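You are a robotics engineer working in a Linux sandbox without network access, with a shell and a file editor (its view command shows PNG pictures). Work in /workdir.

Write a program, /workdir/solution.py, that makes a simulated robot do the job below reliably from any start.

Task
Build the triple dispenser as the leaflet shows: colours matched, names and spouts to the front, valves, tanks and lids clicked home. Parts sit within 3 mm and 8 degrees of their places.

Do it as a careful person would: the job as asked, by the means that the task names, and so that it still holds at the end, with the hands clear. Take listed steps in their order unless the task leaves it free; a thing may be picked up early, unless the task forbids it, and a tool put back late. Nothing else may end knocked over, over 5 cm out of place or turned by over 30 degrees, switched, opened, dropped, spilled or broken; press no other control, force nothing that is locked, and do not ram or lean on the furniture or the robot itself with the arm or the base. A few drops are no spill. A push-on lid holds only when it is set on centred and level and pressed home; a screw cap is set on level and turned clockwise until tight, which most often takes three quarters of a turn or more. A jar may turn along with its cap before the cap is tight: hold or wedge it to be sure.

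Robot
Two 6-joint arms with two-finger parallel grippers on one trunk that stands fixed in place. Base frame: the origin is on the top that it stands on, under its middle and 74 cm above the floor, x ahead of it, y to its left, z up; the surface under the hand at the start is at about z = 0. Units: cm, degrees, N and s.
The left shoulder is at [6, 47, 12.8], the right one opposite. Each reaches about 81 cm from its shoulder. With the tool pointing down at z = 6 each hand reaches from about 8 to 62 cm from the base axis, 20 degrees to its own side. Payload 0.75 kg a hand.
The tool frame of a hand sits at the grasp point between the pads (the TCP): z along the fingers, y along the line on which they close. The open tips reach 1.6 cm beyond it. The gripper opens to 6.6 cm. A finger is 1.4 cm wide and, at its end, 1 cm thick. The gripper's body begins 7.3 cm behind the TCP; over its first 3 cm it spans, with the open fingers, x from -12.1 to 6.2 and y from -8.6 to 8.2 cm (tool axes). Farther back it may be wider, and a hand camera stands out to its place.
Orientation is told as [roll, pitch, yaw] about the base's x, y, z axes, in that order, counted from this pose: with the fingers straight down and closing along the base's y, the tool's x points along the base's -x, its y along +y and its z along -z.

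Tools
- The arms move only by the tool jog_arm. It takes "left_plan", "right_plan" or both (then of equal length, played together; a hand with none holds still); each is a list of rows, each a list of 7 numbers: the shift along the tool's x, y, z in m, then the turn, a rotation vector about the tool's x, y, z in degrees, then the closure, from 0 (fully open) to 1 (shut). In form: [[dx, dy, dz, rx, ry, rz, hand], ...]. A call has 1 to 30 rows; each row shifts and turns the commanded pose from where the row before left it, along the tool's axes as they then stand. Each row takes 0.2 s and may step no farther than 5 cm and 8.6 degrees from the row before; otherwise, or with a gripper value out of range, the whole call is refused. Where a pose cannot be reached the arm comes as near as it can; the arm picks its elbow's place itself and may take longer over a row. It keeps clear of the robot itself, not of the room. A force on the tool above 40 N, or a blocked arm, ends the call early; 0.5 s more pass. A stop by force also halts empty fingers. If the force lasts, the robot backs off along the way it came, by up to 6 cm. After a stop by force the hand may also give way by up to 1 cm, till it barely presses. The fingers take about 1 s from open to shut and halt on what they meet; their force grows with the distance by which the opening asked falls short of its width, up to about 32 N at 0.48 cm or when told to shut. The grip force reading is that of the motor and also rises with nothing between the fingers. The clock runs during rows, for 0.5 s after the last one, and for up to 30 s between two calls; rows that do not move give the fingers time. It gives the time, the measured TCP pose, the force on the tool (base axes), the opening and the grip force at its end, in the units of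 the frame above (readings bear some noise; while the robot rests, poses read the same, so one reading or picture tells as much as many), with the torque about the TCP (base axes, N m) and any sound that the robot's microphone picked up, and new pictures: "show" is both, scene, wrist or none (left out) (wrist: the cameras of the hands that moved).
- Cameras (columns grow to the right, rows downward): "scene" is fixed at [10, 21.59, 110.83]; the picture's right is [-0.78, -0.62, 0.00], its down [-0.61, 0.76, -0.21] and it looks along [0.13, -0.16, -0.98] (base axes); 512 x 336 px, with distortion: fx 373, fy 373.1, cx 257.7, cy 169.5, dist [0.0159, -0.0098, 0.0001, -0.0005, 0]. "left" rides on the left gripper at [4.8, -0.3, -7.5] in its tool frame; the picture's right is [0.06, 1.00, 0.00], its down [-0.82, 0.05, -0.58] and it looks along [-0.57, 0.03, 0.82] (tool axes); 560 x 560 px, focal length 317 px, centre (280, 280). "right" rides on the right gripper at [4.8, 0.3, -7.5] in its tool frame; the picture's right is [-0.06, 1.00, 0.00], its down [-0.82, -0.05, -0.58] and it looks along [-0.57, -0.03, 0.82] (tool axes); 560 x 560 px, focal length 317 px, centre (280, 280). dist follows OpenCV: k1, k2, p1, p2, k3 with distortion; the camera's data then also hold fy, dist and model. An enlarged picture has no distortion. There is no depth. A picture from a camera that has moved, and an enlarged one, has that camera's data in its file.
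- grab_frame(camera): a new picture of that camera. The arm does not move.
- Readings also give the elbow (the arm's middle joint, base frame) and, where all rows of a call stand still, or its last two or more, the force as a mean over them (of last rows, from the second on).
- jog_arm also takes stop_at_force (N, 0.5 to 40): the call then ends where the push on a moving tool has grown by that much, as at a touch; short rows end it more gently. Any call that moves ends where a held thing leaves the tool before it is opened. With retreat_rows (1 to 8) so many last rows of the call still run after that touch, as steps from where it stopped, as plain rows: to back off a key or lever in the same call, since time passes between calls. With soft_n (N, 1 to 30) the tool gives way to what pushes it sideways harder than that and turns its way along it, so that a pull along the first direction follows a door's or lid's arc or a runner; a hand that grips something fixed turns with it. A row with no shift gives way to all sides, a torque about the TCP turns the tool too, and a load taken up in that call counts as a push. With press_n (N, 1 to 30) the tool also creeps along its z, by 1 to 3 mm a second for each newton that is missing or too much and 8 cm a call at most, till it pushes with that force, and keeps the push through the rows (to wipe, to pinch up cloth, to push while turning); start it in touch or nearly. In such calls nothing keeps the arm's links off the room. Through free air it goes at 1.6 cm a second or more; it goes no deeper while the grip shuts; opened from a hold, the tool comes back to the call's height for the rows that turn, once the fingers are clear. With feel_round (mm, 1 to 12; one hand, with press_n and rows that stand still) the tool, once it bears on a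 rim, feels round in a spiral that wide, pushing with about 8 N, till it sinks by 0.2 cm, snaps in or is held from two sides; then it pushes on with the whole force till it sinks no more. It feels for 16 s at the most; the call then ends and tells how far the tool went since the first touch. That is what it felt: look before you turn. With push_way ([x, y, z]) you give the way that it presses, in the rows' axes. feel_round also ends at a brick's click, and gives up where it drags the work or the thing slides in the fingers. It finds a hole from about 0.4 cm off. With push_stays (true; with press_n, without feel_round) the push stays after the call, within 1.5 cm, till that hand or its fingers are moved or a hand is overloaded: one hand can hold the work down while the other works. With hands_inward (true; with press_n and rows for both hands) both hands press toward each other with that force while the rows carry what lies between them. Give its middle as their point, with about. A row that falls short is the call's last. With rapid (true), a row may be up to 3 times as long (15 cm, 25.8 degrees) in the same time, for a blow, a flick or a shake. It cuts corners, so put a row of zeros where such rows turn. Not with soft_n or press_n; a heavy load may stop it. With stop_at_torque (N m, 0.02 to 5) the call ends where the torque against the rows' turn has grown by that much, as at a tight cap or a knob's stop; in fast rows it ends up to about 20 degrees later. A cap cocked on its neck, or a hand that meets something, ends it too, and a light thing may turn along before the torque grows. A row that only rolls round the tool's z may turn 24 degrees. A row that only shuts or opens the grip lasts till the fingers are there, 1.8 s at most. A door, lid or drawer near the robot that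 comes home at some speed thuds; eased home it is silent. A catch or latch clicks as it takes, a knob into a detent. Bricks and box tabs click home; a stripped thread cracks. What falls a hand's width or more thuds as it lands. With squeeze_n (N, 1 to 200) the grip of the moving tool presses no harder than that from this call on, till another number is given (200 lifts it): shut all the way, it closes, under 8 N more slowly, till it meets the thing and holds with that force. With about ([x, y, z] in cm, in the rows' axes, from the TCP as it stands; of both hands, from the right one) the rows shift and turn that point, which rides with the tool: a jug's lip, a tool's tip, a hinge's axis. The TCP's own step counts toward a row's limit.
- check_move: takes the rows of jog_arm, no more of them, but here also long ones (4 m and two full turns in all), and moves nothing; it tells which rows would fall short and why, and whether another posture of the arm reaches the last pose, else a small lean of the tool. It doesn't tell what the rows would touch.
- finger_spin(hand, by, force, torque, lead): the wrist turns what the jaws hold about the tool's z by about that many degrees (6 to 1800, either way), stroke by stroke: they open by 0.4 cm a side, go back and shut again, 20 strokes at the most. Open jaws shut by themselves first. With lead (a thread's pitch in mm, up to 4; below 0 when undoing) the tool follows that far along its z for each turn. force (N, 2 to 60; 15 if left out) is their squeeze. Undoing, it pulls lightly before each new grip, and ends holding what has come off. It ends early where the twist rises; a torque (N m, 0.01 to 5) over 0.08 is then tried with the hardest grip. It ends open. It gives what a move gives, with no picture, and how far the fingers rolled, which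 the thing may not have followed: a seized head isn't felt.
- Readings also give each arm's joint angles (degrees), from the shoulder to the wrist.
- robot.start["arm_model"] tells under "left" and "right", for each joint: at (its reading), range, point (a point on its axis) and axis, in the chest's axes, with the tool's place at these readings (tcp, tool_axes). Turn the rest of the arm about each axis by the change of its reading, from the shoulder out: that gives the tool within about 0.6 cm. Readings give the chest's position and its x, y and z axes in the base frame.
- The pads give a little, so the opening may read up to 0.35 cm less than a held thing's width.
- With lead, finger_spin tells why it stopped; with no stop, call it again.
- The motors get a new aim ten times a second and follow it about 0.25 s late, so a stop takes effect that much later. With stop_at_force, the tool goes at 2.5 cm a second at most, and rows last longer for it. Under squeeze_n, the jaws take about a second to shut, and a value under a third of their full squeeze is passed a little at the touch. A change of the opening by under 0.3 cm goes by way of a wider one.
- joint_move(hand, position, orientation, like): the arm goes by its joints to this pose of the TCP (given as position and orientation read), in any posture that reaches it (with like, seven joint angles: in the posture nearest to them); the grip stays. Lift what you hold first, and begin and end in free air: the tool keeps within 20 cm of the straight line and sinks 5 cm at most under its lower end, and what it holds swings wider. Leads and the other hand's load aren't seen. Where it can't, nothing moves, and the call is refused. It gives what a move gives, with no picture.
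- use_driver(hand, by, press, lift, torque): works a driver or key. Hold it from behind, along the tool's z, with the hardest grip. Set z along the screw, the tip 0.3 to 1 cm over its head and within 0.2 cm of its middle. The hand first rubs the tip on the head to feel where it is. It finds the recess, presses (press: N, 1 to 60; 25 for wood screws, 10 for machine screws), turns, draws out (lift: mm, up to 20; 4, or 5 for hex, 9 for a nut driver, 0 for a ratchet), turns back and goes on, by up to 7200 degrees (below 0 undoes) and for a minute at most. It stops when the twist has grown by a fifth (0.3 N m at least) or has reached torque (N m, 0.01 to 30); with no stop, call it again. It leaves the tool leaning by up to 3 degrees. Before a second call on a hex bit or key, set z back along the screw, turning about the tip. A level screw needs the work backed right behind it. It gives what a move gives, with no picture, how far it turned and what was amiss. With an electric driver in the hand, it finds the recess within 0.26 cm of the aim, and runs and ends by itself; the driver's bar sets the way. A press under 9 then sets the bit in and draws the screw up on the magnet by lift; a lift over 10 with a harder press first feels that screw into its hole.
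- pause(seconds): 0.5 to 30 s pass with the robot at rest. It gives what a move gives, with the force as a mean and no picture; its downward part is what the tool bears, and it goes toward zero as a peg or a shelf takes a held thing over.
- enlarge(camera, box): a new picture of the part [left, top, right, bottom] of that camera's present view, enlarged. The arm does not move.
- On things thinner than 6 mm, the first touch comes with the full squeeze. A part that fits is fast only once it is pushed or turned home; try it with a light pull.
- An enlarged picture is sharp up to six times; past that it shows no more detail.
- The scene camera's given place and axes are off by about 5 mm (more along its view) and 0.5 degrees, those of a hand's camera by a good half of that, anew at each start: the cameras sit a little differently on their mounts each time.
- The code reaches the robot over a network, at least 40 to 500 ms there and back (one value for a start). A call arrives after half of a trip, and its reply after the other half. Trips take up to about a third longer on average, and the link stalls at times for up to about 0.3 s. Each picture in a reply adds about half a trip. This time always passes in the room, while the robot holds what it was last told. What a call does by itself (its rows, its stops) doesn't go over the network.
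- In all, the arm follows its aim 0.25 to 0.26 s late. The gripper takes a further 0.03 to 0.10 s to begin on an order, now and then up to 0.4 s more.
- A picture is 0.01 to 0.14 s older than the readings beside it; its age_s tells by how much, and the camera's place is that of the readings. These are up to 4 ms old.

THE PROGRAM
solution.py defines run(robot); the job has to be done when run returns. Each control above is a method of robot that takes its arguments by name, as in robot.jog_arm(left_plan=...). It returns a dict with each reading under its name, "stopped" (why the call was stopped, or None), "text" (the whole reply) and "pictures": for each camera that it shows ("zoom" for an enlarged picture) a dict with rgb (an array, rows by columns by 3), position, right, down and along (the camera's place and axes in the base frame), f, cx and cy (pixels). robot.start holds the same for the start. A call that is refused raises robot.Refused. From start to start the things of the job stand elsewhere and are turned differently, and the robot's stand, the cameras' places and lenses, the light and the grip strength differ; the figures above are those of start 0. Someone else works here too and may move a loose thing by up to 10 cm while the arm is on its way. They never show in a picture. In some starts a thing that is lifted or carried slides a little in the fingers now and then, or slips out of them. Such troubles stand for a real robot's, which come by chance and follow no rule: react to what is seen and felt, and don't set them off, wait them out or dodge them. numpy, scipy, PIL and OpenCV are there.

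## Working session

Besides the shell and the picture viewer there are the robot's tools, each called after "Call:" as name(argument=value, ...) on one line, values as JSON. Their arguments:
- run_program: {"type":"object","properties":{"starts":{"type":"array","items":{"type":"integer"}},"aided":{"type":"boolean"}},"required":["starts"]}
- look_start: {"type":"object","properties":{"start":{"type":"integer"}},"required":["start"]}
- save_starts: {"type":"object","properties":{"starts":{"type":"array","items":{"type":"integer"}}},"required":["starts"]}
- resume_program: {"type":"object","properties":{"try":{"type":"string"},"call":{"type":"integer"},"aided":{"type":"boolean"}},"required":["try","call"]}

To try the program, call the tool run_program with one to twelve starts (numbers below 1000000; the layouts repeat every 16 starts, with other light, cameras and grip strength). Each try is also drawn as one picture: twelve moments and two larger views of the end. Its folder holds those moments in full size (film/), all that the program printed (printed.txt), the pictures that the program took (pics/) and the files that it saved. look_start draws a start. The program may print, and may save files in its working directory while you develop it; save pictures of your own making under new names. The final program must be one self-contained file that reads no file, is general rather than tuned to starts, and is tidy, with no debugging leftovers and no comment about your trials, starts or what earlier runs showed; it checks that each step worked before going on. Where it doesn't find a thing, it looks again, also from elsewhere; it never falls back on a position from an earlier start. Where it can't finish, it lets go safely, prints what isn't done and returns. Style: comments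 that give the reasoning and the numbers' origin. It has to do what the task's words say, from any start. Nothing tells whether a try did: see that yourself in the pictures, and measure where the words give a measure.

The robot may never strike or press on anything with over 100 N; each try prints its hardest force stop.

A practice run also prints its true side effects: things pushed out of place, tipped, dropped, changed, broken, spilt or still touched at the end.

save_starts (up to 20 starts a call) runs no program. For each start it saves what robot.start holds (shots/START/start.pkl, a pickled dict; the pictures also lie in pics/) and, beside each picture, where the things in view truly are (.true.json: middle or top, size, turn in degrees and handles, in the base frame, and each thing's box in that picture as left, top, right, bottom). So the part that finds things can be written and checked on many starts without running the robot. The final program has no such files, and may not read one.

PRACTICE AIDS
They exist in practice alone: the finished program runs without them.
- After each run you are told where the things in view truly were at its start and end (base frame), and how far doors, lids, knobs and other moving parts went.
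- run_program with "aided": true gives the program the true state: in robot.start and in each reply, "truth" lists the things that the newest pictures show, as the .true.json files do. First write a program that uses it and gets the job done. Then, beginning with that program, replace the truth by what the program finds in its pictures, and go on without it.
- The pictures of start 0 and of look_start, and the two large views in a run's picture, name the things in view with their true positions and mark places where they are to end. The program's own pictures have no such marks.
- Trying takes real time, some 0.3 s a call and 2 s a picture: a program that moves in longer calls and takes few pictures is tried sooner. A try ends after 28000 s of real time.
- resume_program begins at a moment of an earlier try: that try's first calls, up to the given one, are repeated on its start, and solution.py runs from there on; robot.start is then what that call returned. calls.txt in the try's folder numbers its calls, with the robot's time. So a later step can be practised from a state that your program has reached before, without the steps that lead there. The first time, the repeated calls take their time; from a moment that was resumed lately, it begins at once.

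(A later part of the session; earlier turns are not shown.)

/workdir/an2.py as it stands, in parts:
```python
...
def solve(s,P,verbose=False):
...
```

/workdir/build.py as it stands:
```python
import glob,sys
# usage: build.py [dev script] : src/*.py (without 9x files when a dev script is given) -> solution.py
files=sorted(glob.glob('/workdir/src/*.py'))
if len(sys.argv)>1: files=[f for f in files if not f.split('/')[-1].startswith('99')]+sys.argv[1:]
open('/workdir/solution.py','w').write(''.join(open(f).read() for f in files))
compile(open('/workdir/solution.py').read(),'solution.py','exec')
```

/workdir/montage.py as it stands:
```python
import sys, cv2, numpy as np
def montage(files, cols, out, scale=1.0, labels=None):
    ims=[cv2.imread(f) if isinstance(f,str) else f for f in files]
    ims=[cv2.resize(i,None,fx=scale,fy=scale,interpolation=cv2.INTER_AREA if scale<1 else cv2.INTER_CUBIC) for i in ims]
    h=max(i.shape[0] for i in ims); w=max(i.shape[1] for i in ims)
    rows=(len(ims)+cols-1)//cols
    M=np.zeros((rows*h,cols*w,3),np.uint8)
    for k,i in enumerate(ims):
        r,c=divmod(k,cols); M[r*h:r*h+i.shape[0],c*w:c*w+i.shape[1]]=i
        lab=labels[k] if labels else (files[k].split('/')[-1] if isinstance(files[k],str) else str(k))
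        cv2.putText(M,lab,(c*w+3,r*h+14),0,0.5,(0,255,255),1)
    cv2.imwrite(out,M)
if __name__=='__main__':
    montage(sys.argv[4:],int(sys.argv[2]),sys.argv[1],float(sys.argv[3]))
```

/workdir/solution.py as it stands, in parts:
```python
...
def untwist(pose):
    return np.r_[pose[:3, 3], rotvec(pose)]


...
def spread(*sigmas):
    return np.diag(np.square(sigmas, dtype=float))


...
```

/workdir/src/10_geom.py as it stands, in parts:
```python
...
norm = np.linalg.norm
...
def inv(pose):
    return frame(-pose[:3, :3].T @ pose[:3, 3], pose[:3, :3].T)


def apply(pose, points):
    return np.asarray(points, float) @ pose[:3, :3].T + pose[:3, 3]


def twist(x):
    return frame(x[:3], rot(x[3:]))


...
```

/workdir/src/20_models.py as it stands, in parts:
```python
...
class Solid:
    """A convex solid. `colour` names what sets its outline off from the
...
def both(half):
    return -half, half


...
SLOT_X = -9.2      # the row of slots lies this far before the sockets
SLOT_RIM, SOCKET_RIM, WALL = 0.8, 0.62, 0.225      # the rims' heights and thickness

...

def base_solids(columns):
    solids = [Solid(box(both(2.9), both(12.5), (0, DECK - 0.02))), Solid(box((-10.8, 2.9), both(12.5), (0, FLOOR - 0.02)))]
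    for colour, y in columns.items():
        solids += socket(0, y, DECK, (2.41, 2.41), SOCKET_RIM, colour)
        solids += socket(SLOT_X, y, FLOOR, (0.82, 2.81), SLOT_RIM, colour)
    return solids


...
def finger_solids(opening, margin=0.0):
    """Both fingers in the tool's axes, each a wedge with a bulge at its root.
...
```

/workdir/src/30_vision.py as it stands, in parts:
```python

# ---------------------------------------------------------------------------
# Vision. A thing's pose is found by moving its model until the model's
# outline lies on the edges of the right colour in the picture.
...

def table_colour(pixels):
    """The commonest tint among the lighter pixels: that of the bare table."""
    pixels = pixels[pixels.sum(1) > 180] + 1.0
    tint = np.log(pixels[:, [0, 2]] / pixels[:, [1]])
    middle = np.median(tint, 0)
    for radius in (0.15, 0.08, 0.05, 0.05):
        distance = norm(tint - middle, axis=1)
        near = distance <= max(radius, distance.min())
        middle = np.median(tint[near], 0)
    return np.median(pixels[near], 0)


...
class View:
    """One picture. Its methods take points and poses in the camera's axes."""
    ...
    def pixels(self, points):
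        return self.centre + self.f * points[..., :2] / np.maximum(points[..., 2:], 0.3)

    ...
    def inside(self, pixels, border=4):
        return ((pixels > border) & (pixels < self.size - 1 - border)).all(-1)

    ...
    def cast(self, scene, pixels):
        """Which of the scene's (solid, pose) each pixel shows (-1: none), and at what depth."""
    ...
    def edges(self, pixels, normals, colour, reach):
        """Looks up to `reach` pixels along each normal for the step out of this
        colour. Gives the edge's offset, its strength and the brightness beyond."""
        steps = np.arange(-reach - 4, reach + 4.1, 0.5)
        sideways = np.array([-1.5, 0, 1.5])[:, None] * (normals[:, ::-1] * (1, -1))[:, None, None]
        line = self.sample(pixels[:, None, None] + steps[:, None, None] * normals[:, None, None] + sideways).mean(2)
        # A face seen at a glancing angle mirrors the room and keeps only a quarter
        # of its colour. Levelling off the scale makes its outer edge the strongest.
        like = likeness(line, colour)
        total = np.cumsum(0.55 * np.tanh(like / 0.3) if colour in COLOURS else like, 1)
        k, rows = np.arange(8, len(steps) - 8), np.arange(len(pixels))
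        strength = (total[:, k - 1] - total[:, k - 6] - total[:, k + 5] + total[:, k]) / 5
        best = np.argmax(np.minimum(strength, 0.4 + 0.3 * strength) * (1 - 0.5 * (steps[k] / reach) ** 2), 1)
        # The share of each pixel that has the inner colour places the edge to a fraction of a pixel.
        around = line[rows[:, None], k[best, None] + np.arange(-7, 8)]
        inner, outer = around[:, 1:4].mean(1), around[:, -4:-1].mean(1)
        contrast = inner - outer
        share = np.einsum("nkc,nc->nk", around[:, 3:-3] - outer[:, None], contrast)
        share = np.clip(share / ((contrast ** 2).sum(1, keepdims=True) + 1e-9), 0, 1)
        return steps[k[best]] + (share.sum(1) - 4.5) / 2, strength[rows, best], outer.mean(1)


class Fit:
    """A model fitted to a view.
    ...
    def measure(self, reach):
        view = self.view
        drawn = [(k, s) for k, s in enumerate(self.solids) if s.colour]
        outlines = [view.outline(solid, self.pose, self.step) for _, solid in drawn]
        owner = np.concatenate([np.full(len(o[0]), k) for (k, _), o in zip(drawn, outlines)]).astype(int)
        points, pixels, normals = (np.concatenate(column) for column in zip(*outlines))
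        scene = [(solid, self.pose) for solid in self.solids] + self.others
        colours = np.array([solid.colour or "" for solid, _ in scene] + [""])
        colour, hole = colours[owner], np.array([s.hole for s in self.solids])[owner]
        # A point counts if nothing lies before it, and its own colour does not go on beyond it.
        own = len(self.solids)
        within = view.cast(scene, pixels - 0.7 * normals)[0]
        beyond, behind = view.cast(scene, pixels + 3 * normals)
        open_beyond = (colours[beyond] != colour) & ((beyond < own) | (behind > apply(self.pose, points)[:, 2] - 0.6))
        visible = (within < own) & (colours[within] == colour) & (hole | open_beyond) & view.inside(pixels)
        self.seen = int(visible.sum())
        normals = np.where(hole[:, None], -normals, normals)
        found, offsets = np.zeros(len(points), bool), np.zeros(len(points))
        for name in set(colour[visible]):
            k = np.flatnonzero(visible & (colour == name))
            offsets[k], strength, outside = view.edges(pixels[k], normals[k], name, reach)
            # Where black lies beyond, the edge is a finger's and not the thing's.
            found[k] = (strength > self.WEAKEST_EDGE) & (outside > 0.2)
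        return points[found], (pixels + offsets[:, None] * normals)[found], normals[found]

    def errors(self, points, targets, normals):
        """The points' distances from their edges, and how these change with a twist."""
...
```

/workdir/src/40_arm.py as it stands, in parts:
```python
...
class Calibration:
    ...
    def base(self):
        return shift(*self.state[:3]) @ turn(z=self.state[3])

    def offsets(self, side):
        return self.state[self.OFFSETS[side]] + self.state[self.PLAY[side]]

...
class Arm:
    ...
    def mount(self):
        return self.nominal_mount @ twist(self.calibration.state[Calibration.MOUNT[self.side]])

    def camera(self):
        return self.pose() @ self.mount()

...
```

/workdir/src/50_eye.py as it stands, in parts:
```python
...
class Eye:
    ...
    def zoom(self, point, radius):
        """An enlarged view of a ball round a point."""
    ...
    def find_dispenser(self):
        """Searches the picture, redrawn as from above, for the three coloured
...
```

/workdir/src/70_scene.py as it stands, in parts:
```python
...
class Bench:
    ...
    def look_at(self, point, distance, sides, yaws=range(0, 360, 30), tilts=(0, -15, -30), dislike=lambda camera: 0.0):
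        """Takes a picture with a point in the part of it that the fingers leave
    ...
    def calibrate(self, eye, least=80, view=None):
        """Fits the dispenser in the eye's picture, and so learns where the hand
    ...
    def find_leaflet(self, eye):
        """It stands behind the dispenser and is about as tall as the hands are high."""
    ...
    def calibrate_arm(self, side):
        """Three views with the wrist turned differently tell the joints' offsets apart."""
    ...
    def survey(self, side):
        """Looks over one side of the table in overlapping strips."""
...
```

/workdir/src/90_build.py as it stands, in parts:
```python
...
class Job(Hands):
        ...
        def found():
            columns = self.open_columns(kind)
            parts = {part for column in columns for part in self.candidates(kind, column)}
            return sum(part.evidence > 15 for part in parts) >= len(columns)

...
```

View /workdir/v/a.png

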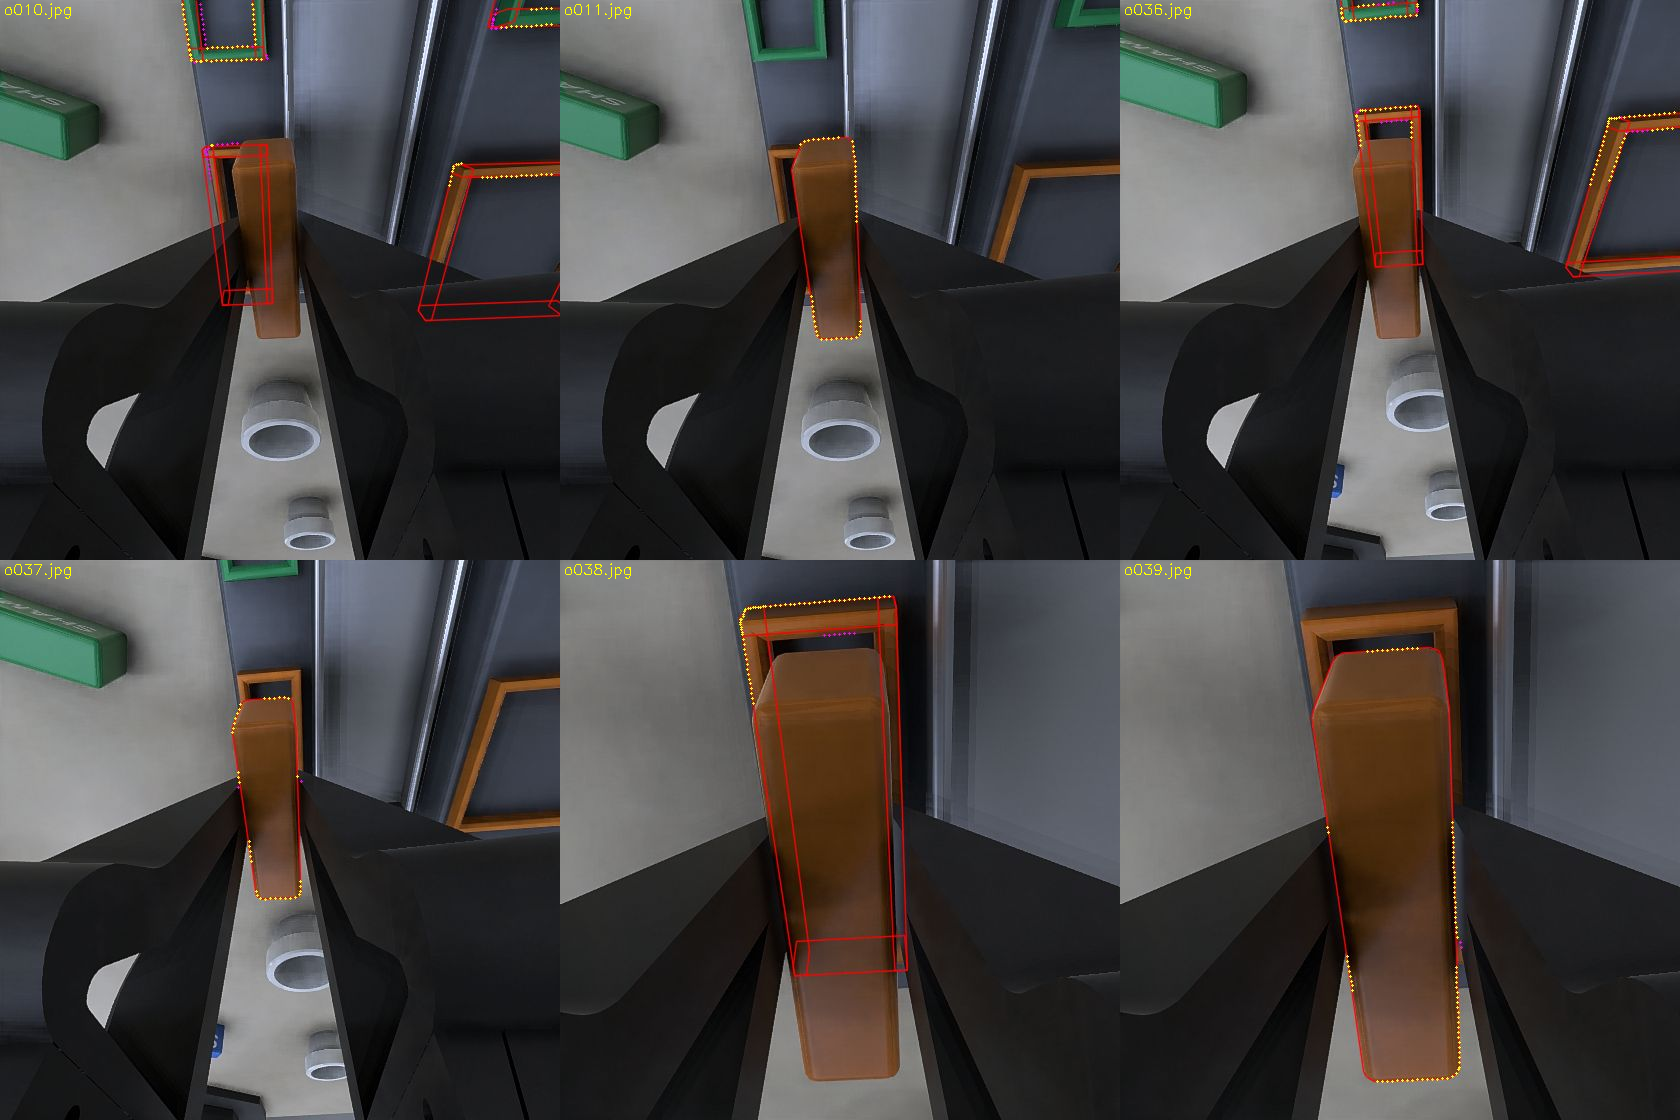

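```bash
cd /workdir && cat dbg.py; cat ba.py | head -70; python3 - <<'E'
import cv2, numpy as np
im=cv2.imread('runs/018_start9/pics/172_zoom.png')
a=im[20:180,160:360]
a=cv2.resize(a,None,fx=5,fy=5,interpolation=cv2.INTER_CUBIC)
a=np.clip((a/255.)**0.6*255*1.1,0,255).astype(np.uint8)
cv2.imwrite('v/a.png',a)
E
```

```text
import os; os.environ["OPENBLAS_NUM_THREADS"]="1"
import glob, pickle, json, os, sys
def load_src(g, upto='99'):
    for f in sorted(glob.glob('/workdir/src/*.py')):
        if os.path.basename(f)[:2]<=upto: exec(compile(open(f).read(),f,'exec'),g)
load_src(globals())
from montage import montage
np.set_printoptions(precision=2, suppress=True, linewidth=170)
def cam_pose(pic):
    U,_,Vt=np.linalg.svd(np.c_[pic['right'],pic['down'],pic['along']]); return frame(pic['position'],U@Vt)
def tool_pose(rd,h): return frame(rd[h+'_position'],Rotation.from_euler('xyz',rd[h+'_orientation'],degrees=True).as_matrix()@np.diag([-1.,1,-1]))
def bgr(view): return np.clip(view.image[:,:,::-1]*160,0,255).astype(np.uint8).copy()
def draw(im,view,solids,pose,col=(0,0,255),sc=1):
    for s in solids:
        Q=apply(pose,s.corners)
        if Q[:,2].min()>.3: cv2.polylines(im,[(cv2.convexHull(((view.pixels(Q)+.5)*sc-.5).astype(np.float32))*16).astype(np.int32)],True,col,1,cv2.LINE_AA,4)
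def dots(im,fit,sc=1):
    for t,ok in zip(fit.targets,fit.on_edge): cv2.circle(im,tuple(int(round((a+.5)*sc-.5)) for a in t),1,(0,255,255) if ok else (255,0,255),-1)
def runlog(r): return pickle.load(open('/workdir/runs/%s/log.pkl'%r,'rb'))
class Replay:
    """stands in for the robot, from a log of pictures"""
    def __init__(s,start): s.start=start; s.next=None
    def grab_frame(s,camera): return dict(s.next['read'],pictures={camera:s.next['pic']})
def start_of(s): return pickle.load(open('/workdir/shots/%d/start.pkl'%s,'rb'))
def truth_of(s):
    T={}
    for f in glob.glob('/workdir/shots/%d/pics/*.true.json'%s):
        for t in json.load(open(f))['things']: T[(t['name'],tuple(t['centre']))]=t
    return list(T.values())
from dbg import *
from PIL import Image
from scipy.optimize import least_squares
class Rob:
    def __init__(s,start): s.start=start; s.pic=None
    def grab_frame(s,camera): return dict(pictures={camera:s.pic})
def pics(run):
    for f in sorted(glob.glob('/workdir/runs/%s/pics/*.png'%run)):
        n,side=os.path.basename(f)[:-4].split('_')
        if side in('left','right') and int(n)>0:
            p=json.load(open(f[:-4]+'.json')); p['rgb']=np.array(Image.open(f).convert('RGB')); yield int(n),side,p
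if __name__=='__main__':
    out=[]
    for run,st,plate_at,valve_at,stop,col in (('011_start12',12,109,146,152,'orange'),):
        r=Rob(start_of(st)); b=Job(r); b.columns=dict(zip(COLOURS,(8.5,0,-8.5))); b.calibration.state[:4]=36.4,10,0,0
        for n,side,p in pics(run):
            if n>stop: break
            r.pic=p; e=b.eyes[side]; e.look()
            if n==plate_at: b.fitted.append(Thing('plate',col,b.seat('plate',col)))
            if n==valve_at: b.fitted.append(Thing('valve',col,b.seat('valve',col)))
            ok=b.calibrate(e,100)
            if ok and not (80<n<plate_at or 123<n<valve_at): out.append((run,n,side,p,e.white,inv(e.arm.camera())@b.calibration.base(),[(q.kind,q.colour) for q in b.fitted],e.fingers(.3)))
            print(n,side,ok,b.calibration.state[:4])
    pickle.dump([o[:7]+([(s.corners,P) for s,P in o[7]],) for o in out],open('ba.pkl','wb'))
```

View /workdir/v/a.png

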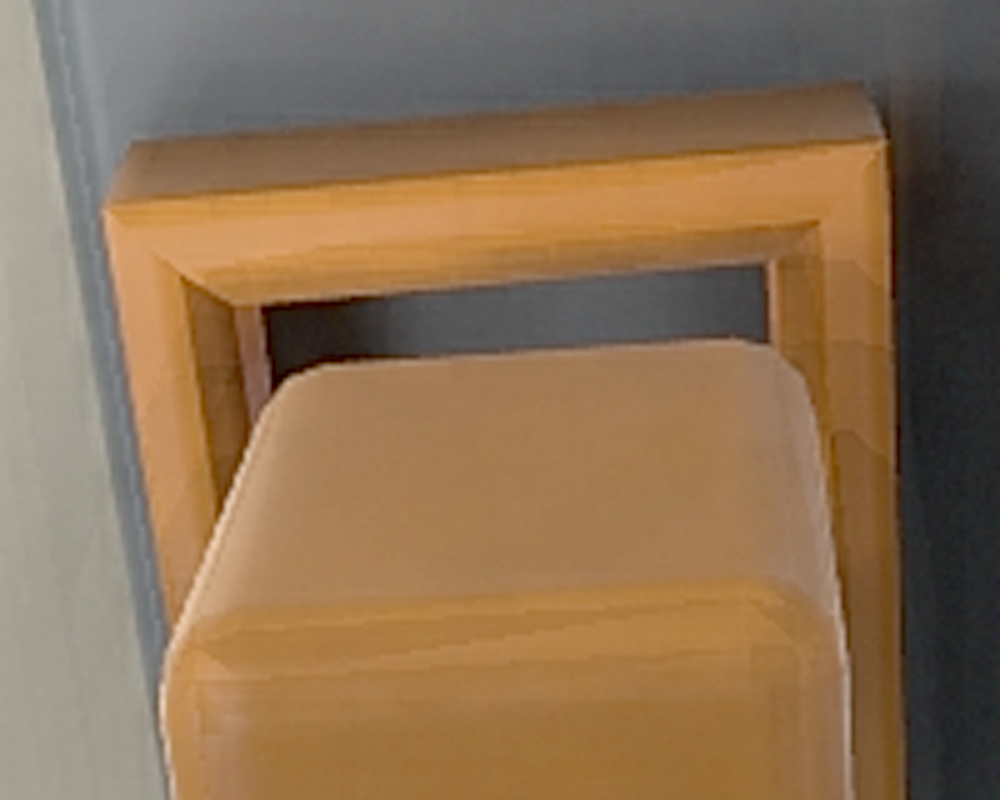

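```bash
cd /workdir
cat > dev/basecap.py <<'E'


import pickle
def run(robot):
    job=Job(robot); eye=job.find_dispenser(); job.find_leaflet(eye); job.calibrate_arm('left'); job.survey('left') if False else None
    out=[]; arm=eye.arm
    for col,(x,z) in (('green',(SLOT_X,1)),('blue',(0,3))):
        for yaw,tilt in ((0,0),(-60,0),(-120,0),(60,0),(-30,-25),(-90,-25),(-40,20)):
            p=apply(job.calibration.base(),(x,job.columns[col],z))
            e=job.look_at(p,19,['left'],[yaw],[tilt])
            if not e: continue
            job.calibrate(e); views=[e.view]
            for c in job.columns:
                for xx,zz in ((SLOT_X,1),(0,3)):
                    q=apply(job.calibration.base(),(xx,job.columns[c],zz)); px=e.view.pixels(apply(inv(arm.camera()),q))
                    if 30<px[0]<530 and 20<px[1]<300: views.append(e.zoom(q,4))
            out.append(dict(views=[(v.image.astype(np.float16),v.f,v.centre) for v in views],pose=inv(arm.camera())@job.calibration.base(),fingers=inv(arm.mount()),columns=job.columns))
    pickle.dump(out,open('cap.pkl','wb')); print(len(out),sum(len(o['views']) for o in out))
E
python3 build.py dev/basecap.py
```

```text
(no output)
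```

Call:
run_program(starts=[12,3], aided=true)

```text
start 12: the program ran to its end; ended at 88 s after 92 calls; force stops 0; side effects: none; picture: runs/019_start12/film.png
truly, at the start (base frame, cm): name plate middle [17.5, 3.0, 1.2], turned -28.0 degrees; rubber seal middle [25.0, 48.5, 0.5], turned 35.0 degrees; strainer middle [50.3, 24.6, 1.5], turned -146.0 degrees; name plate middle [54.1, -11.5, 1.2], turned -109.0 degrees; rubber seal middle [43.5, 23.2, 0.5], turned -110.0 degrees; strainer middle [45.4, 1.8, 1.5], turned -66.0 degrees; name plate middle [23.6, -10.6, 1.2], turned -144.0 degrees; rubber seal middle [21.0, 21.3, 0.5], turned -178.0 degrees; strainer middle [35.1, -21.1, 1.5], turned -72.0 degrees; dosing valve middle [21.7, 37.0, 2.6], turned -4.0 degrees; dispenser tank middle [57.3, 36.2, 4.0], turned -86.0 degrees; tank lid middle [50.7, -29.9, 1.2], turned -25.0 degrees; dosing valve middle [30.9, 30.5, 2.6], turned -103.0 degrees; dispenser tank middle [54.5, 47.3, 4.0], turned -63.0 degrees; tank lid middle [31.9, -9.7, 1.2], turned -67.0 degrees; dosing valve middle [30.3, 39.6, 2.6], turned -79.0 degrees
truly, at the end (base frame, cm): name plate middle [17.5, 3.0, 1.2], turned -28.0 degrees; strainer middle [50.3, 24.6, 1.5], turned -146.0 degrees; name plate middle [54.1, -11.5, 1.2], turned -109.0 degrees; rubber seal middle [43.5, 23.2, 0.5], turned -110.0 degrees; strainer middle [45.4, 1.8, 1.5], turned -66.0 degrees; name plate middle [23.6, -10.6, 1.2], turned -144.0 degrees; rubber seal middle [21.0, 21.3, 0.5], turned -178.0 degrees; strainer middle [35.1, -21.1, 1.5], turned -72.0 degrees; dosing valve middle [21.7, 37.0, 2.6], turned -4.0 degrees; dispenser tank middle [57.3, 36.2, 4.0],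 turned -86.0 degrees; tank lid middle [50.7, -29.9, 1.2], turned -25.0 degrees; dosing valve middle [30.9, 30.5, 2.6], turned -103.0 degrees; dispenser tank middle [54.5, 47.3, 4.0], turned -63.0 degrees; tank lid middle [31.9, -9.7, 1.2], turned -67.0 degrees; dispenser tank middle [40.8, 31.5, 4.0], turned -126.0 degrees; tank lid middle [43.1, -7.9, 1.2], turned -122.0 degrees
14 67

start 3: the program ran to its end; ended at 89 s after 93 calls; force stops 0; side effects: none; picture: runs/019_start3/film.png
truly, at the start (base frame, cm): name plate middle [25.9, -28.7, 1.2], turned 62.0 degrees; strainer middle [20.1, 6.1, 1.5], turned -56.0 degrees; name plate middle [51.5, -9.8, 1.2], turned 132.0 degrees; rubber seal middle [37.2, 27.1, 0.5], turned 146.0 degrees; strainer middle [46.7, 18.3, 1.5], turned -60.0 degrees; name plate middle [51.8, -3.0, 1.2], turned -152.0 degrees; rubber seal middle [38.0, 34.9, 0.5], turned 89.0 degrees; strainer middle [56.8, -18.5, 1.5], turned 5.0 degrees; dosing valve middle [19.6, 38.5, 2.6], turned -64.0 degrees; dispenser tank middle [47.5, 38.3, 4.0], turned -104.0 degrees; tank lid middle [43.1, -30.0, 1.2], turned 62.0 degrees; dosing valve middle [28.7, 29.0, 2.6], turned -72.0 degrees; dispenser tank middle [34.8, 54.8, 4.0], turned -98.0 degrees; tank lid middle [43.9, -4.4, 1.2], turned -117.0 degrees; dosing valve middle [36.1, 41.7, 2.6], turned -74.0 degrees; dispenser tank middle [45.2, 26.7, 4.0], turned -104.0 degrees
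truly, at the end (base frame, cm): name plate middle [25.9, -28.7, 1.2], turned 62.0 degrees; rubber seal middle [53.4, 49.4, 0.5], turned 150.0 degrees; strainer middle [20.1, 6.1, 1.5], turned -56.0 degrees; name plate middle [51.5, -9.8, 1.2], turned 132.0 degrees; rubber seal middle [37.2, 27.1, 0.5], turned 146.0 degrees; strainer middle [46.7, 18.3, 1.5], turned -60.0 degrees; name plate middle [51.8, -3.0, 1.2], turned -152.0 degrees; rubber seal middle [38.0, 34.9, 0.5], turned 89.0 degrees; strainer middle [56.8, -18.5, 1.5], turned 5.0 degrees; dosing valve middle [19.6, 38.5, 2.6], turned -64.0 degrees; dispenser tank middle [47.5, 38.3, 4.0], turned -104.0 degrees; dosing valve middle [28.7, 29.0, 2.6], turned -72.0 degrees; dispenser tank middle [34.8, 54.8, 4.0], turned -98.0 degrees; tank lid middle [43.9, -4.4, 1.2], turned -117.0 degrees; dosing valve middle [36.1, 41.7, 2.6], turned -74.0 degrees; dispenser tank middle [45.2, 26.7, 4.0], turned -104.0 degrees
14 68
```

```bash
cd /workdir && cat > capv.py <<'E'
from dbg import *
def mkview(v):
    w=View.__new__(View); w.image=v[0].astype(np.float32); w.size=np.array(w.image.shape[1::-1]); w.f=v[1]; w.centre=v[2]; return w
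def caps(): return [o for r in ('019_start12','019_start3') for o in pickle.load(open('runs/%s/cap.pkl'%r,'rb'))]
if __name__=='__main__':
    C=caps(); ims=[]
    for i,k in ((0,1),(1,2),(7,1),(8,1),(11,2),(19,2)):
        o=C[i]; v=mkview(o['views'][k]); im=np.clip(v.image[:,:,::-1]**0.7*200,0,255).astype(np.uint8).copy()
        cv2.imwrite('v/t%d.png'%len(ims),im); ims.append('v/t%d.png'%len(ims))
    os.system('python3 montage.py v/a.png 3 1 '+' '.join(ims))
E
python3 capv.py
```

```text
(no output)
```

View /workdir/v/a.png

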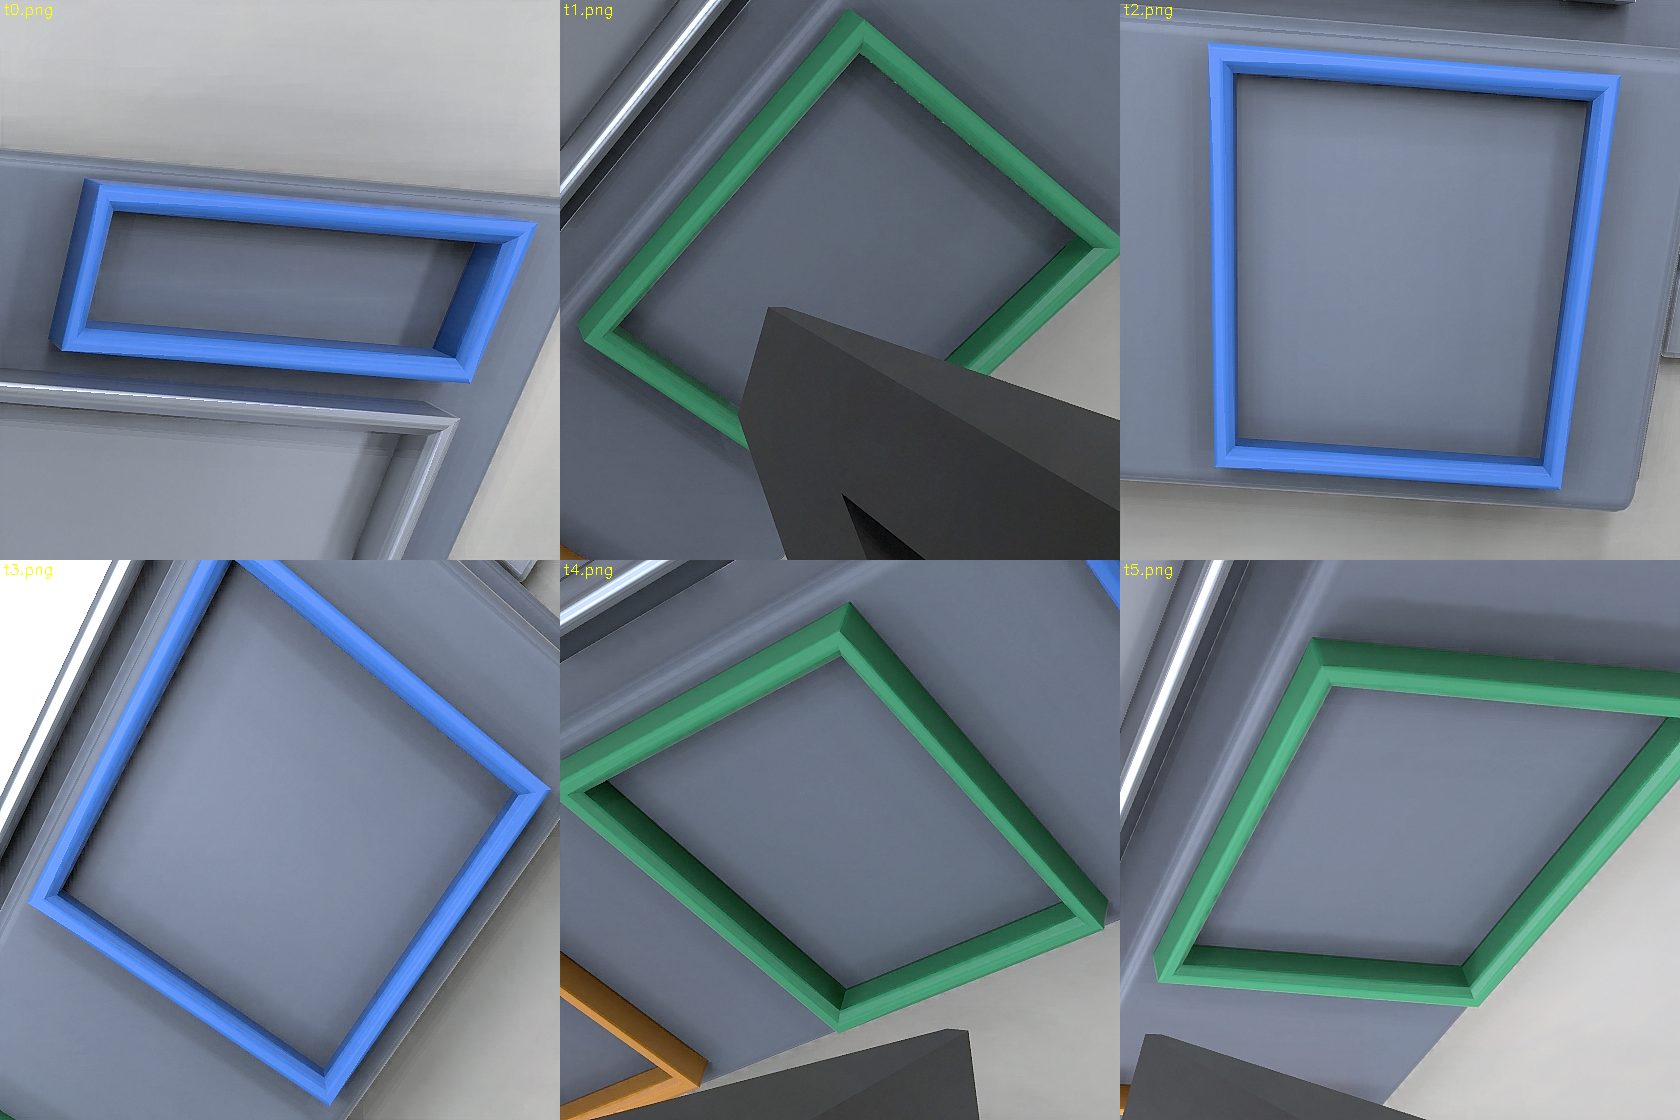

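```bash
cd /workdir && cat > ba2.py <<'E'
from capv import *
names='slot_x floor deck ha hb va vb slot_h sock_h wall wall2 cx cz cx2 cz2'.split()
th=np.array([-9.2,.6,2.8,.74,2.74,2.34,2.34,.8,.6,.3,.3,.13,.13,.13,.13])
fixed={'floor'}
def rim(x,y,z,a,b,h,w,cx,cz):
    sec=[(0,0),(0,h-cz),(cx,h),(w,h),(w,0)]
    out=[]
    for s in (-1,1):
        out.append(np.array([(x+s*(a+d),y+e*(b+w),z+u) for d,u in sec for e in(-1,1)]))
        out.append(np.array([(x+e*(a+w),y+s*(b+d),z+u) for d,u in sec for e in(-1,1)]))
    return out
def corners(th,columns):
    p=dict(zip(names,th)); out=[]
    for c,y in columns.items():
        out+=[(k,c) for k in rim(0,y,p['deck'],p['va'],p['vb'],p['sock_h'],p['wall2'],p['cx2'],p['cz2'])]
        out+=[(k,c) for k in rim(p['slot_x'],y,p['floor'],p['ha'],p['hb'],p['slot_h'],p['wall'],p['cx'],p['cz'])]
    return out
def measure(view,th,o,pose,reach):
    cs=corners(th,o['columns']); solids=[Solid(k,c) for k,c in cs]
    D=np.stack([np.array([k for k,_ in corners(th+e,o['columns'])])-np.array([k for k,_ in cs]) for e in np.eye(len(th))],-1)
    scene=[(s,pose) for s in solids+base_solids({})]+[(s,o['fingers']) for s in finger_solids(6.6,.3)]
    cols=np.array([s.colour or '' for s,_ in scene]+[''])
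    P,DD,T,N=[],[],[],[]
    for i,s in enumerate(solids):
        c=apply(pose,s.corners)
        if c[:,2].min()<1: continue
        flat=view.pixels(c)
        if (flat.max(0)<0).any() or (flat.min(0)>560).any(): continue
        a=cv2.convexHull(flat.astype(np.float32),returnPoints=False)[:,0]; b=np.roll(a,-1); sides=flat[b]-flat[a]; L=norm(sides,axis=1)+1e-9; ends=np.r_[0,np.cumsum(L)]
        al=np.arange(4,ends[-1],8); k=np.searchsorted(ends,al)-1; a,b,sh=a[k],b[k],((al-ends[k])/L[k])[:,None]
        px=flat[a]+sh*sides[k]; n=sides[k,::-1]*(1,-1)/L[k,None]; n*=np.sign(((px-flat.mean(0))*n).sum(1))[:,None]
        sh=sh*c[a,2:]/(sh*c[a,2:]+(1-sh)*c[b,2:]); pts=s.corners[a]*(1-sh)+s.corners[b]*sh; d=D[i][a]*(1-sh[:,:,None])+D[i][b]*sh[:,:,None]
        w=view.cast(scene,px-.7*n)[0]; be=view.cast(scene,px+5*n)[0]
        ok=(cols[w]==s.colour)&(cols[be]!=s.colour)&(be<len(solids)+2)&view.inside(px,10)
        if not ok.any(): continue
        off,st,_=view.edges(px[ok],n[ok],s.colour,reach); g=st>.14
        P.append(pts[ok][g]); DD.append(d[ok][g]); T.append((px[ok]+off[:,None]*n[ok])[g]); N.append(n[ok][g])
    if not P: return None
    return map(np.concatenate,(P,DD,T,N))
C=caps(); poses=[o['pose'] for o in C]; nt=len(th)
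for it,reach in enumerate((12,8,6,4,4)):
    H=np.eye(nt)*10; g=np.zeros(nt); blocks=[]; errs=[]
    for o,pose in zip(C,poses):
        Js,es,ws=[],[],[]
        for j,v in enumerate(o['views']):
            view=mkview(v); m=measure(view,th,o,pose,reach)
            if m is None: continue
            P,D,T,N=m; f=Fit.__new__(Fit); f.pose=pose; f.view=view; e,J=f.errors(P,T,N)
            Js.append(np.c_[J,np.einsum('nk,nkt->nt',J[:,:3],D)]); es.append(e); ws.append(1/(1+(e/(reach*.5))**2)**2*(1 if j else .5)); errs.append((j>0,e))
        J,e,w=map(np.concatenate,(Js,es,ws)); A=J.T@(J*w[:,None]); b=J.T@(w*e); K=np.linalg.inv(A[:6,:6])
        H+=A[6:,6:]-A[6:,:6]@K@A[:6,6:]; g+=b[6:]-A[6:,:6]@K@b[:6]; blocks.append((K,A[:6,6:],b[:6]))
    for n in fixed: H[names.index(n),names.index(n)]+=1e12
    d=-np.linalg.solve(H,g); th=th+d
    poses=[p@twist(-K@(b+B@d)) for p,(K,B,b) in zip(poses,blocks)]
    print(it,' '.join('%s %.3f'%x for x in zip(names,th)),[np.percentile(np.abs(np.concatenate([e for z,e in errs if z==zz])),(50,90)).round(2) for zz in(0,1)])
pickle.dump((th,poses),open('ba2.pkl','wb'))
E
python3 ba2.py
```

```text
0 slot_x -9.198 floor 0.600 deck 2.798 ha 0.748 hb 2.748 va 2.349 vb 2.348 slot_h 0.792 sock_h 0.596 wall 0.301 wall2 0.303 cx 0.105 cz 0.119 cx2 0.115 cz2 0.122 [array([0.46, 1.36]), array([1.4 , 3.61])]
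1 slot_x -9.196 floor 0.600 deck 2.802 ha 0.749 hb 2.749 va 2.349 vb 2.349 slot_h 0.795 sock_h 0.596 wall 0.301 wall2 0.303 cx 0.101 cz 0.118 cx2 0.116 cz2 0.122 [array([0.32, 1.22]), array([0.16, 0.6 ])]
2 slot_x -9.196 floor 0.600 deck 2.803 ha 0.750 hb 2.749 va 2.349 vb 2.349 slot_h 0.797 sock_h 0.597 wall 0.300 wall2 0.302 cx 0.103 cz 0.118 cx2 0.117 cz2 0.122 [array([0.32, 1.18]), array([0.15, 0.51])]
3 slot_x -9.196 floor 0.600 deck 2.804 ha 0.750 hb 2.749 va 2.349 vb 2.349 slot_h 0.798 sock_h 0.598 wall 0.300 wall2 0.301 cx 0.105 cz 0.118 cx2 0.118 cz2 0.122 [array([0.32, 1.11]), array([0.15, 0.48])]
4 slot_x -9.196 floor 0.600 deck 2.804 ha 0.750 hb 2.749 va 2.349 vb 2.349 slot_h 0.798 sock_h 0.598 wall 0.299 wall2 0.301 cx 0.107 cz 0.119 cx2 0.118 cz2 0.123 [array([0.32, 1.12]), array([0.14, 0.47])]
```

```bash
cd /workdir
python3 - <<'E'
import re
def sub(f,a,b,n=1):
    s=open(f).read(); assert s.count(a)>=1,(f,a); open(f,'w').write(s.replace(a,b) if n==0 else s.replace(a,b,n))
f='src/20_models.py'
s=open(f).read()
i=s.index('SLOT_RIM, SOCKET_RIM, WALL'); j=s.index('def base_solids')
s=s[:i]+'''SLOT_RIM, SOCKET_RIM = 0.8, 0.6      # the rims' heights


def socket(x, y, z, inner, height, colour):
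    """A rim round an opening of these half sizes: 0.3 thick, with a chamfer of 0.12 inside."""
    a, b = inner
    section = (0, 0), (0, height - 0.12), (0.12, height), (0.3, height), (0.3, 0)
    bars = [[(s * (a + out), end, up) for out, up in section for end in both(b + 0.3)] for s in (-1, 1)]
    bars += [[(end, s * (b + out), up) for out, up in section for end in both(a + 0.3)] for s in (-1, 1)]
    return [Solid(np.add(bar, (x, y, z)), colour) for bar in bars]


'''+s[j:]
s=s.replace('(2.41, 2.41)','(2.35, 2.35)').replace('(0.82, 2.81)','(0.75, 2.75)')
open(f,'w').write(s)

f='src/30_vision.py'
sub(f,'''            offsets[k], strength, outside = view.edges(pixels[k], normals[k], name, reach)
            # Where black lies beyond, the edge is a finger's and not the thing's.
            found[k] = (strength > self.WEAKEST_EDGE) & (outside > 0.2)
        return points[found], (pixels + offsets[:, None] * normals)[found], normals[found]
''','''            offsets[k], strength = view.edges(pixels[k], normals[k], name, reach)
            found[k] = strength > self.WEAKEST_EDGE
        # An edge that borders on something nearer is that thing's edge.
        targets = pixels + offsets[:, None] * normals
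        found[found] = view.cast(self.others, (targets + 2 * normals)[found])[1] > depth[found] - 0.6
        return points[found], targets[found], normals[found]
''')
sub(f,'''        open_beyond = (colours[beyond] != colour) & ((beyond < own) | (behind > apply(self.pose, points)[:, 2] - 0.6))
''','''        depth = apply(self.pose, points)[:, 2]
        open_beyond = (colours[beyond] != colour) & ((beyond < own) | (behind > depth - 0.6))
''')
sub(f,'''        colour. Gives the edge's offset, its strength and the brightness beyond."""''','''        colour. Gives the edge's offset and its strength."""''')
sub(f,', strength[rows, best], outer.mean(1)',', strength[rows, best]')
E
cat hv2.py | head -40; cat hv.py | head -60
```

```text
from ba import *
cases=pickle.load(open('hv.pkl','rb'))
def test(show=None):
    R={}; ims=[]
    for run,n,side,k,col,p,white,cam,P,oth,fing in cases:
        v=View(p,white); so=part_solids(k,col); op={'plate':4.2,'seal':4.8}.get(k,6.6)
        others=[(s,inv(cam)@PP) for kk,PP in oth for s in part_solids(kk,'grey')]+[(s,fing) for o in (op,6.6) for s in finger_solids(o,.12)]
        p0=inv(cam)@P; p1,con=v.align(so,p0,others,16)
        if con<.06: continue
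        f=Fit(v,so,p1,spread(.5,.5,.5,.3,.3,4),others,reaches=(10,8,5,3,3))
        if f.seen<30 or f.support<.3: continue
        d=untwist(inv(P)@cam@f.pose); R.setdefault(k,[]).append((d[2],f.support,norm(p0[:3,3])))
        if show==k:
            im=bgr(v); draw(im,v,so,f.pose); dots(im,f); c=v.pixels(apply(f.pose,(0,0,1.5))).astype(int); h=int(v.f*4.2/f.pose[2,3])+6
            im=cv2.copyMakeBorder(im,300,300,300,300,0)[c[1]+300-h:c[1]+300+h,c[0]+300-h:c[0]+300+h]; im=cv2.resize(im,(260,260)); cv2.putText(im,'%s %d z%.2f s%.2f'%(run[9:],n,d[2],f.support),(3,14),0,.5,(0,0,0),1); ims.append(im)
    for k,a in R.items():
        a=np.array(a); print('%-9s n%3d z %.2f +- %.2f  worst %.2f  support %.2f min %.2f'%(k,len(a),np.median(a[:,0]),a[:,0].std(),a[np.abs(a[:,0]).argmax(),0],a[:,1].mean(),a[:,1].min()))
    if ims:
        ims=ims[:24]; ims+=[ims[0]*0]*(-len(ims)%6); cv2.imwrite('v/a.png',np.vstack([np.hstack(ims[i:i+6]) for i in range(0,len(ims),6)]))
if __name__=='__main__': test(sys.argv[1] if len(sys.argv)>1 else None)
# harness: collect (view, expected pose, others) for table parts in recorded runs
from ba import *
KIND={'name plate':'plate','rubber seal':'seal','strainer':'strainer','dosing valve':'valve','dispenser tank':'tank','tank lid':'lid'}
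def true_things(st):
    out=[]
    for t in truth_of(st):
        k=KIND.get(t['name'])
        if not k: continue
        P=shift(*t['centre'][:2])@turn(z=t['yaw']+90)
        if k=='valve': P=P@shift(x=1.3)
        if all(norm(P[:2,3]-o[1][:2,3])>1 for o in out): out.append((k,P))
    return out
if __name__=='__main__':
    cases=[]
    for run,st,base in (('014_start9',9,(31.5,15)),('014_start12',12,(36.5,10)),('014_start3',3,None),('014_start5',5,None)):
        txt=open('runs/%s/printed.txt'%run).read(); base=[float(x) for x in txt.split('base [')[1].split(']')[0].split()]
        r=Rob(start_of(st)); b=Job(r); b.columns=dict(zip(COLOURS,(8.5,0,-8.5))); b.calibration.state[:4]=base
        T=true_things(st); cols={}
        for n,side,p in pics(run):
            r.pic=p; e=b.eyes[side]; e.look()
            if n<85: b.calibrate(e,100)
            cam=e.arm.camera()
            for i,(k,P) in enumerate(T):
                c=apply(inv(cam)@P,(0,0,1)); px=e.view.pixels(c)
                if c[2]<3 or norm(c)>24 or not e.view.inside(px,30): continue
                col={'seal':'black','strainer':'white'}.get(k)
                if not col:
                    top=e.view.pixels(apply(inv(cam)@P,np.array([(x,y,{'plate':2.4,'valve':3.6,'tank':6,'lid':2.4}[k]) for x in(-.3,.3) for y in (-1.6,1.6)])))
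                    s=e.view.sample(top[:,None])[:,0]; L={c_:np.median(likeness(s,c_)) for c_ in COLOURS}; col=max(L,key=L.get)
                    if L[col]<.3: continue
                cases.append((run,n,side,k,col,p,e.white,cam,P,[(kk,PP) for j,(kk,PP) in enumerate(T) if j!=i],inv(e.arm.mount())))
        print(run,len(cases))
    pickle.dump(cases,open('hv.pkl','wb'))
```

```bash
cd /workdir && python3 hv2.py; cp src/30_vision.py /tmp/new_vision.py; python3 - <<'E'
s=open('/workdir/runs/018_start9/solution.py').read()
i=s.index('def table_colour'); j=s.index('# ---------------------------------------------------------------------------\n# The arms')
open('/tmp/old_vision.py','w').write(s[i:j])
E
cp /tmp/old_vision.py src/30_vision.py; echo OLD; python3 hv2.py; cp /tmp/new_vision.py src/30_vision.py
cat > t1.py <<'E'
from capv import *
th,poses=pickle.load(open('ba2.pkl','rb')); C=caps(); R=[]; rng=np.random.default_rng(0)
for o,P in zip(C,poses):
    v=mkview(o['views'][0]); so=base_solids(o['columns']); oth=[(s,o['fingers']) for s in finger_solids(6.6,.12)]
    f=Fit(v,so,P@twist(rng.normal(size=6)*(.1,.1,.1,.3,.3,.3)),spread(.3,.3,.3,1,1,1),oth,reaches=(8,8,5,3,3))
    R.append(np.r_[f.seen,f.support,untwist(inv(P)@f.pose)])
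R=np.array(R); np.set_printoptions(precision=3); print(R.mean(0),R.std(0),R[:,1].min())
E
python3 t1.py
```

```text
plate     n 15 z -0.12 +- 0.25  worst -0.41  support 0.95 min 0.34
valve     n 25 z -0.26 +- 0.12  worst -0.40  support 0.95 min 0.84
lid       n 14 z -0.13 +- 0.10  worst -0.22  support 0.76 min 0.37
seal      n  8 z -0.17 +- 0.15  worst -0.21  support 1.00 min 1.00
strainer  n 16 z -0.15 +- 0.10  worst -0.33  support 0.96 min 0.63
tank      n  6 z 0.02 +- 0.25  worst -0.50  support 0.84 min 0.74
OLD
plate     n 15 z -0.12 +- 0.26  worst 0.45  support 0.94 min 0.32
valve     n 25 z -0.26 +- 0.12  worst -0.40  support 0.95 min 0.84
lid       n 14 z -0.13 +- 0.11  worst -0.21  support 0.75 min 0.36
seal      n  8 z -0.17 +- 0.15  worst -0.21  support 1.00 min 1.00
strainer  n 16 z -0.15 +- 0.10  worst -0.33  support 0.94 min 0.63
tank      n  6 z 0.02 +- 0.25  worst -0.50  support 0.84 min 0.74
[494.25    0.933  -0.002   0.005   0.016   0.01   -0.251   0.02 ] [105.653   0.035   0.021   0.016   0.018   0.102   0.137   0.054] 0.8473282442748091
```

```bash
cd /workdir && python3 hv2.py lid >/dev/null
```

```text
(no output)
```

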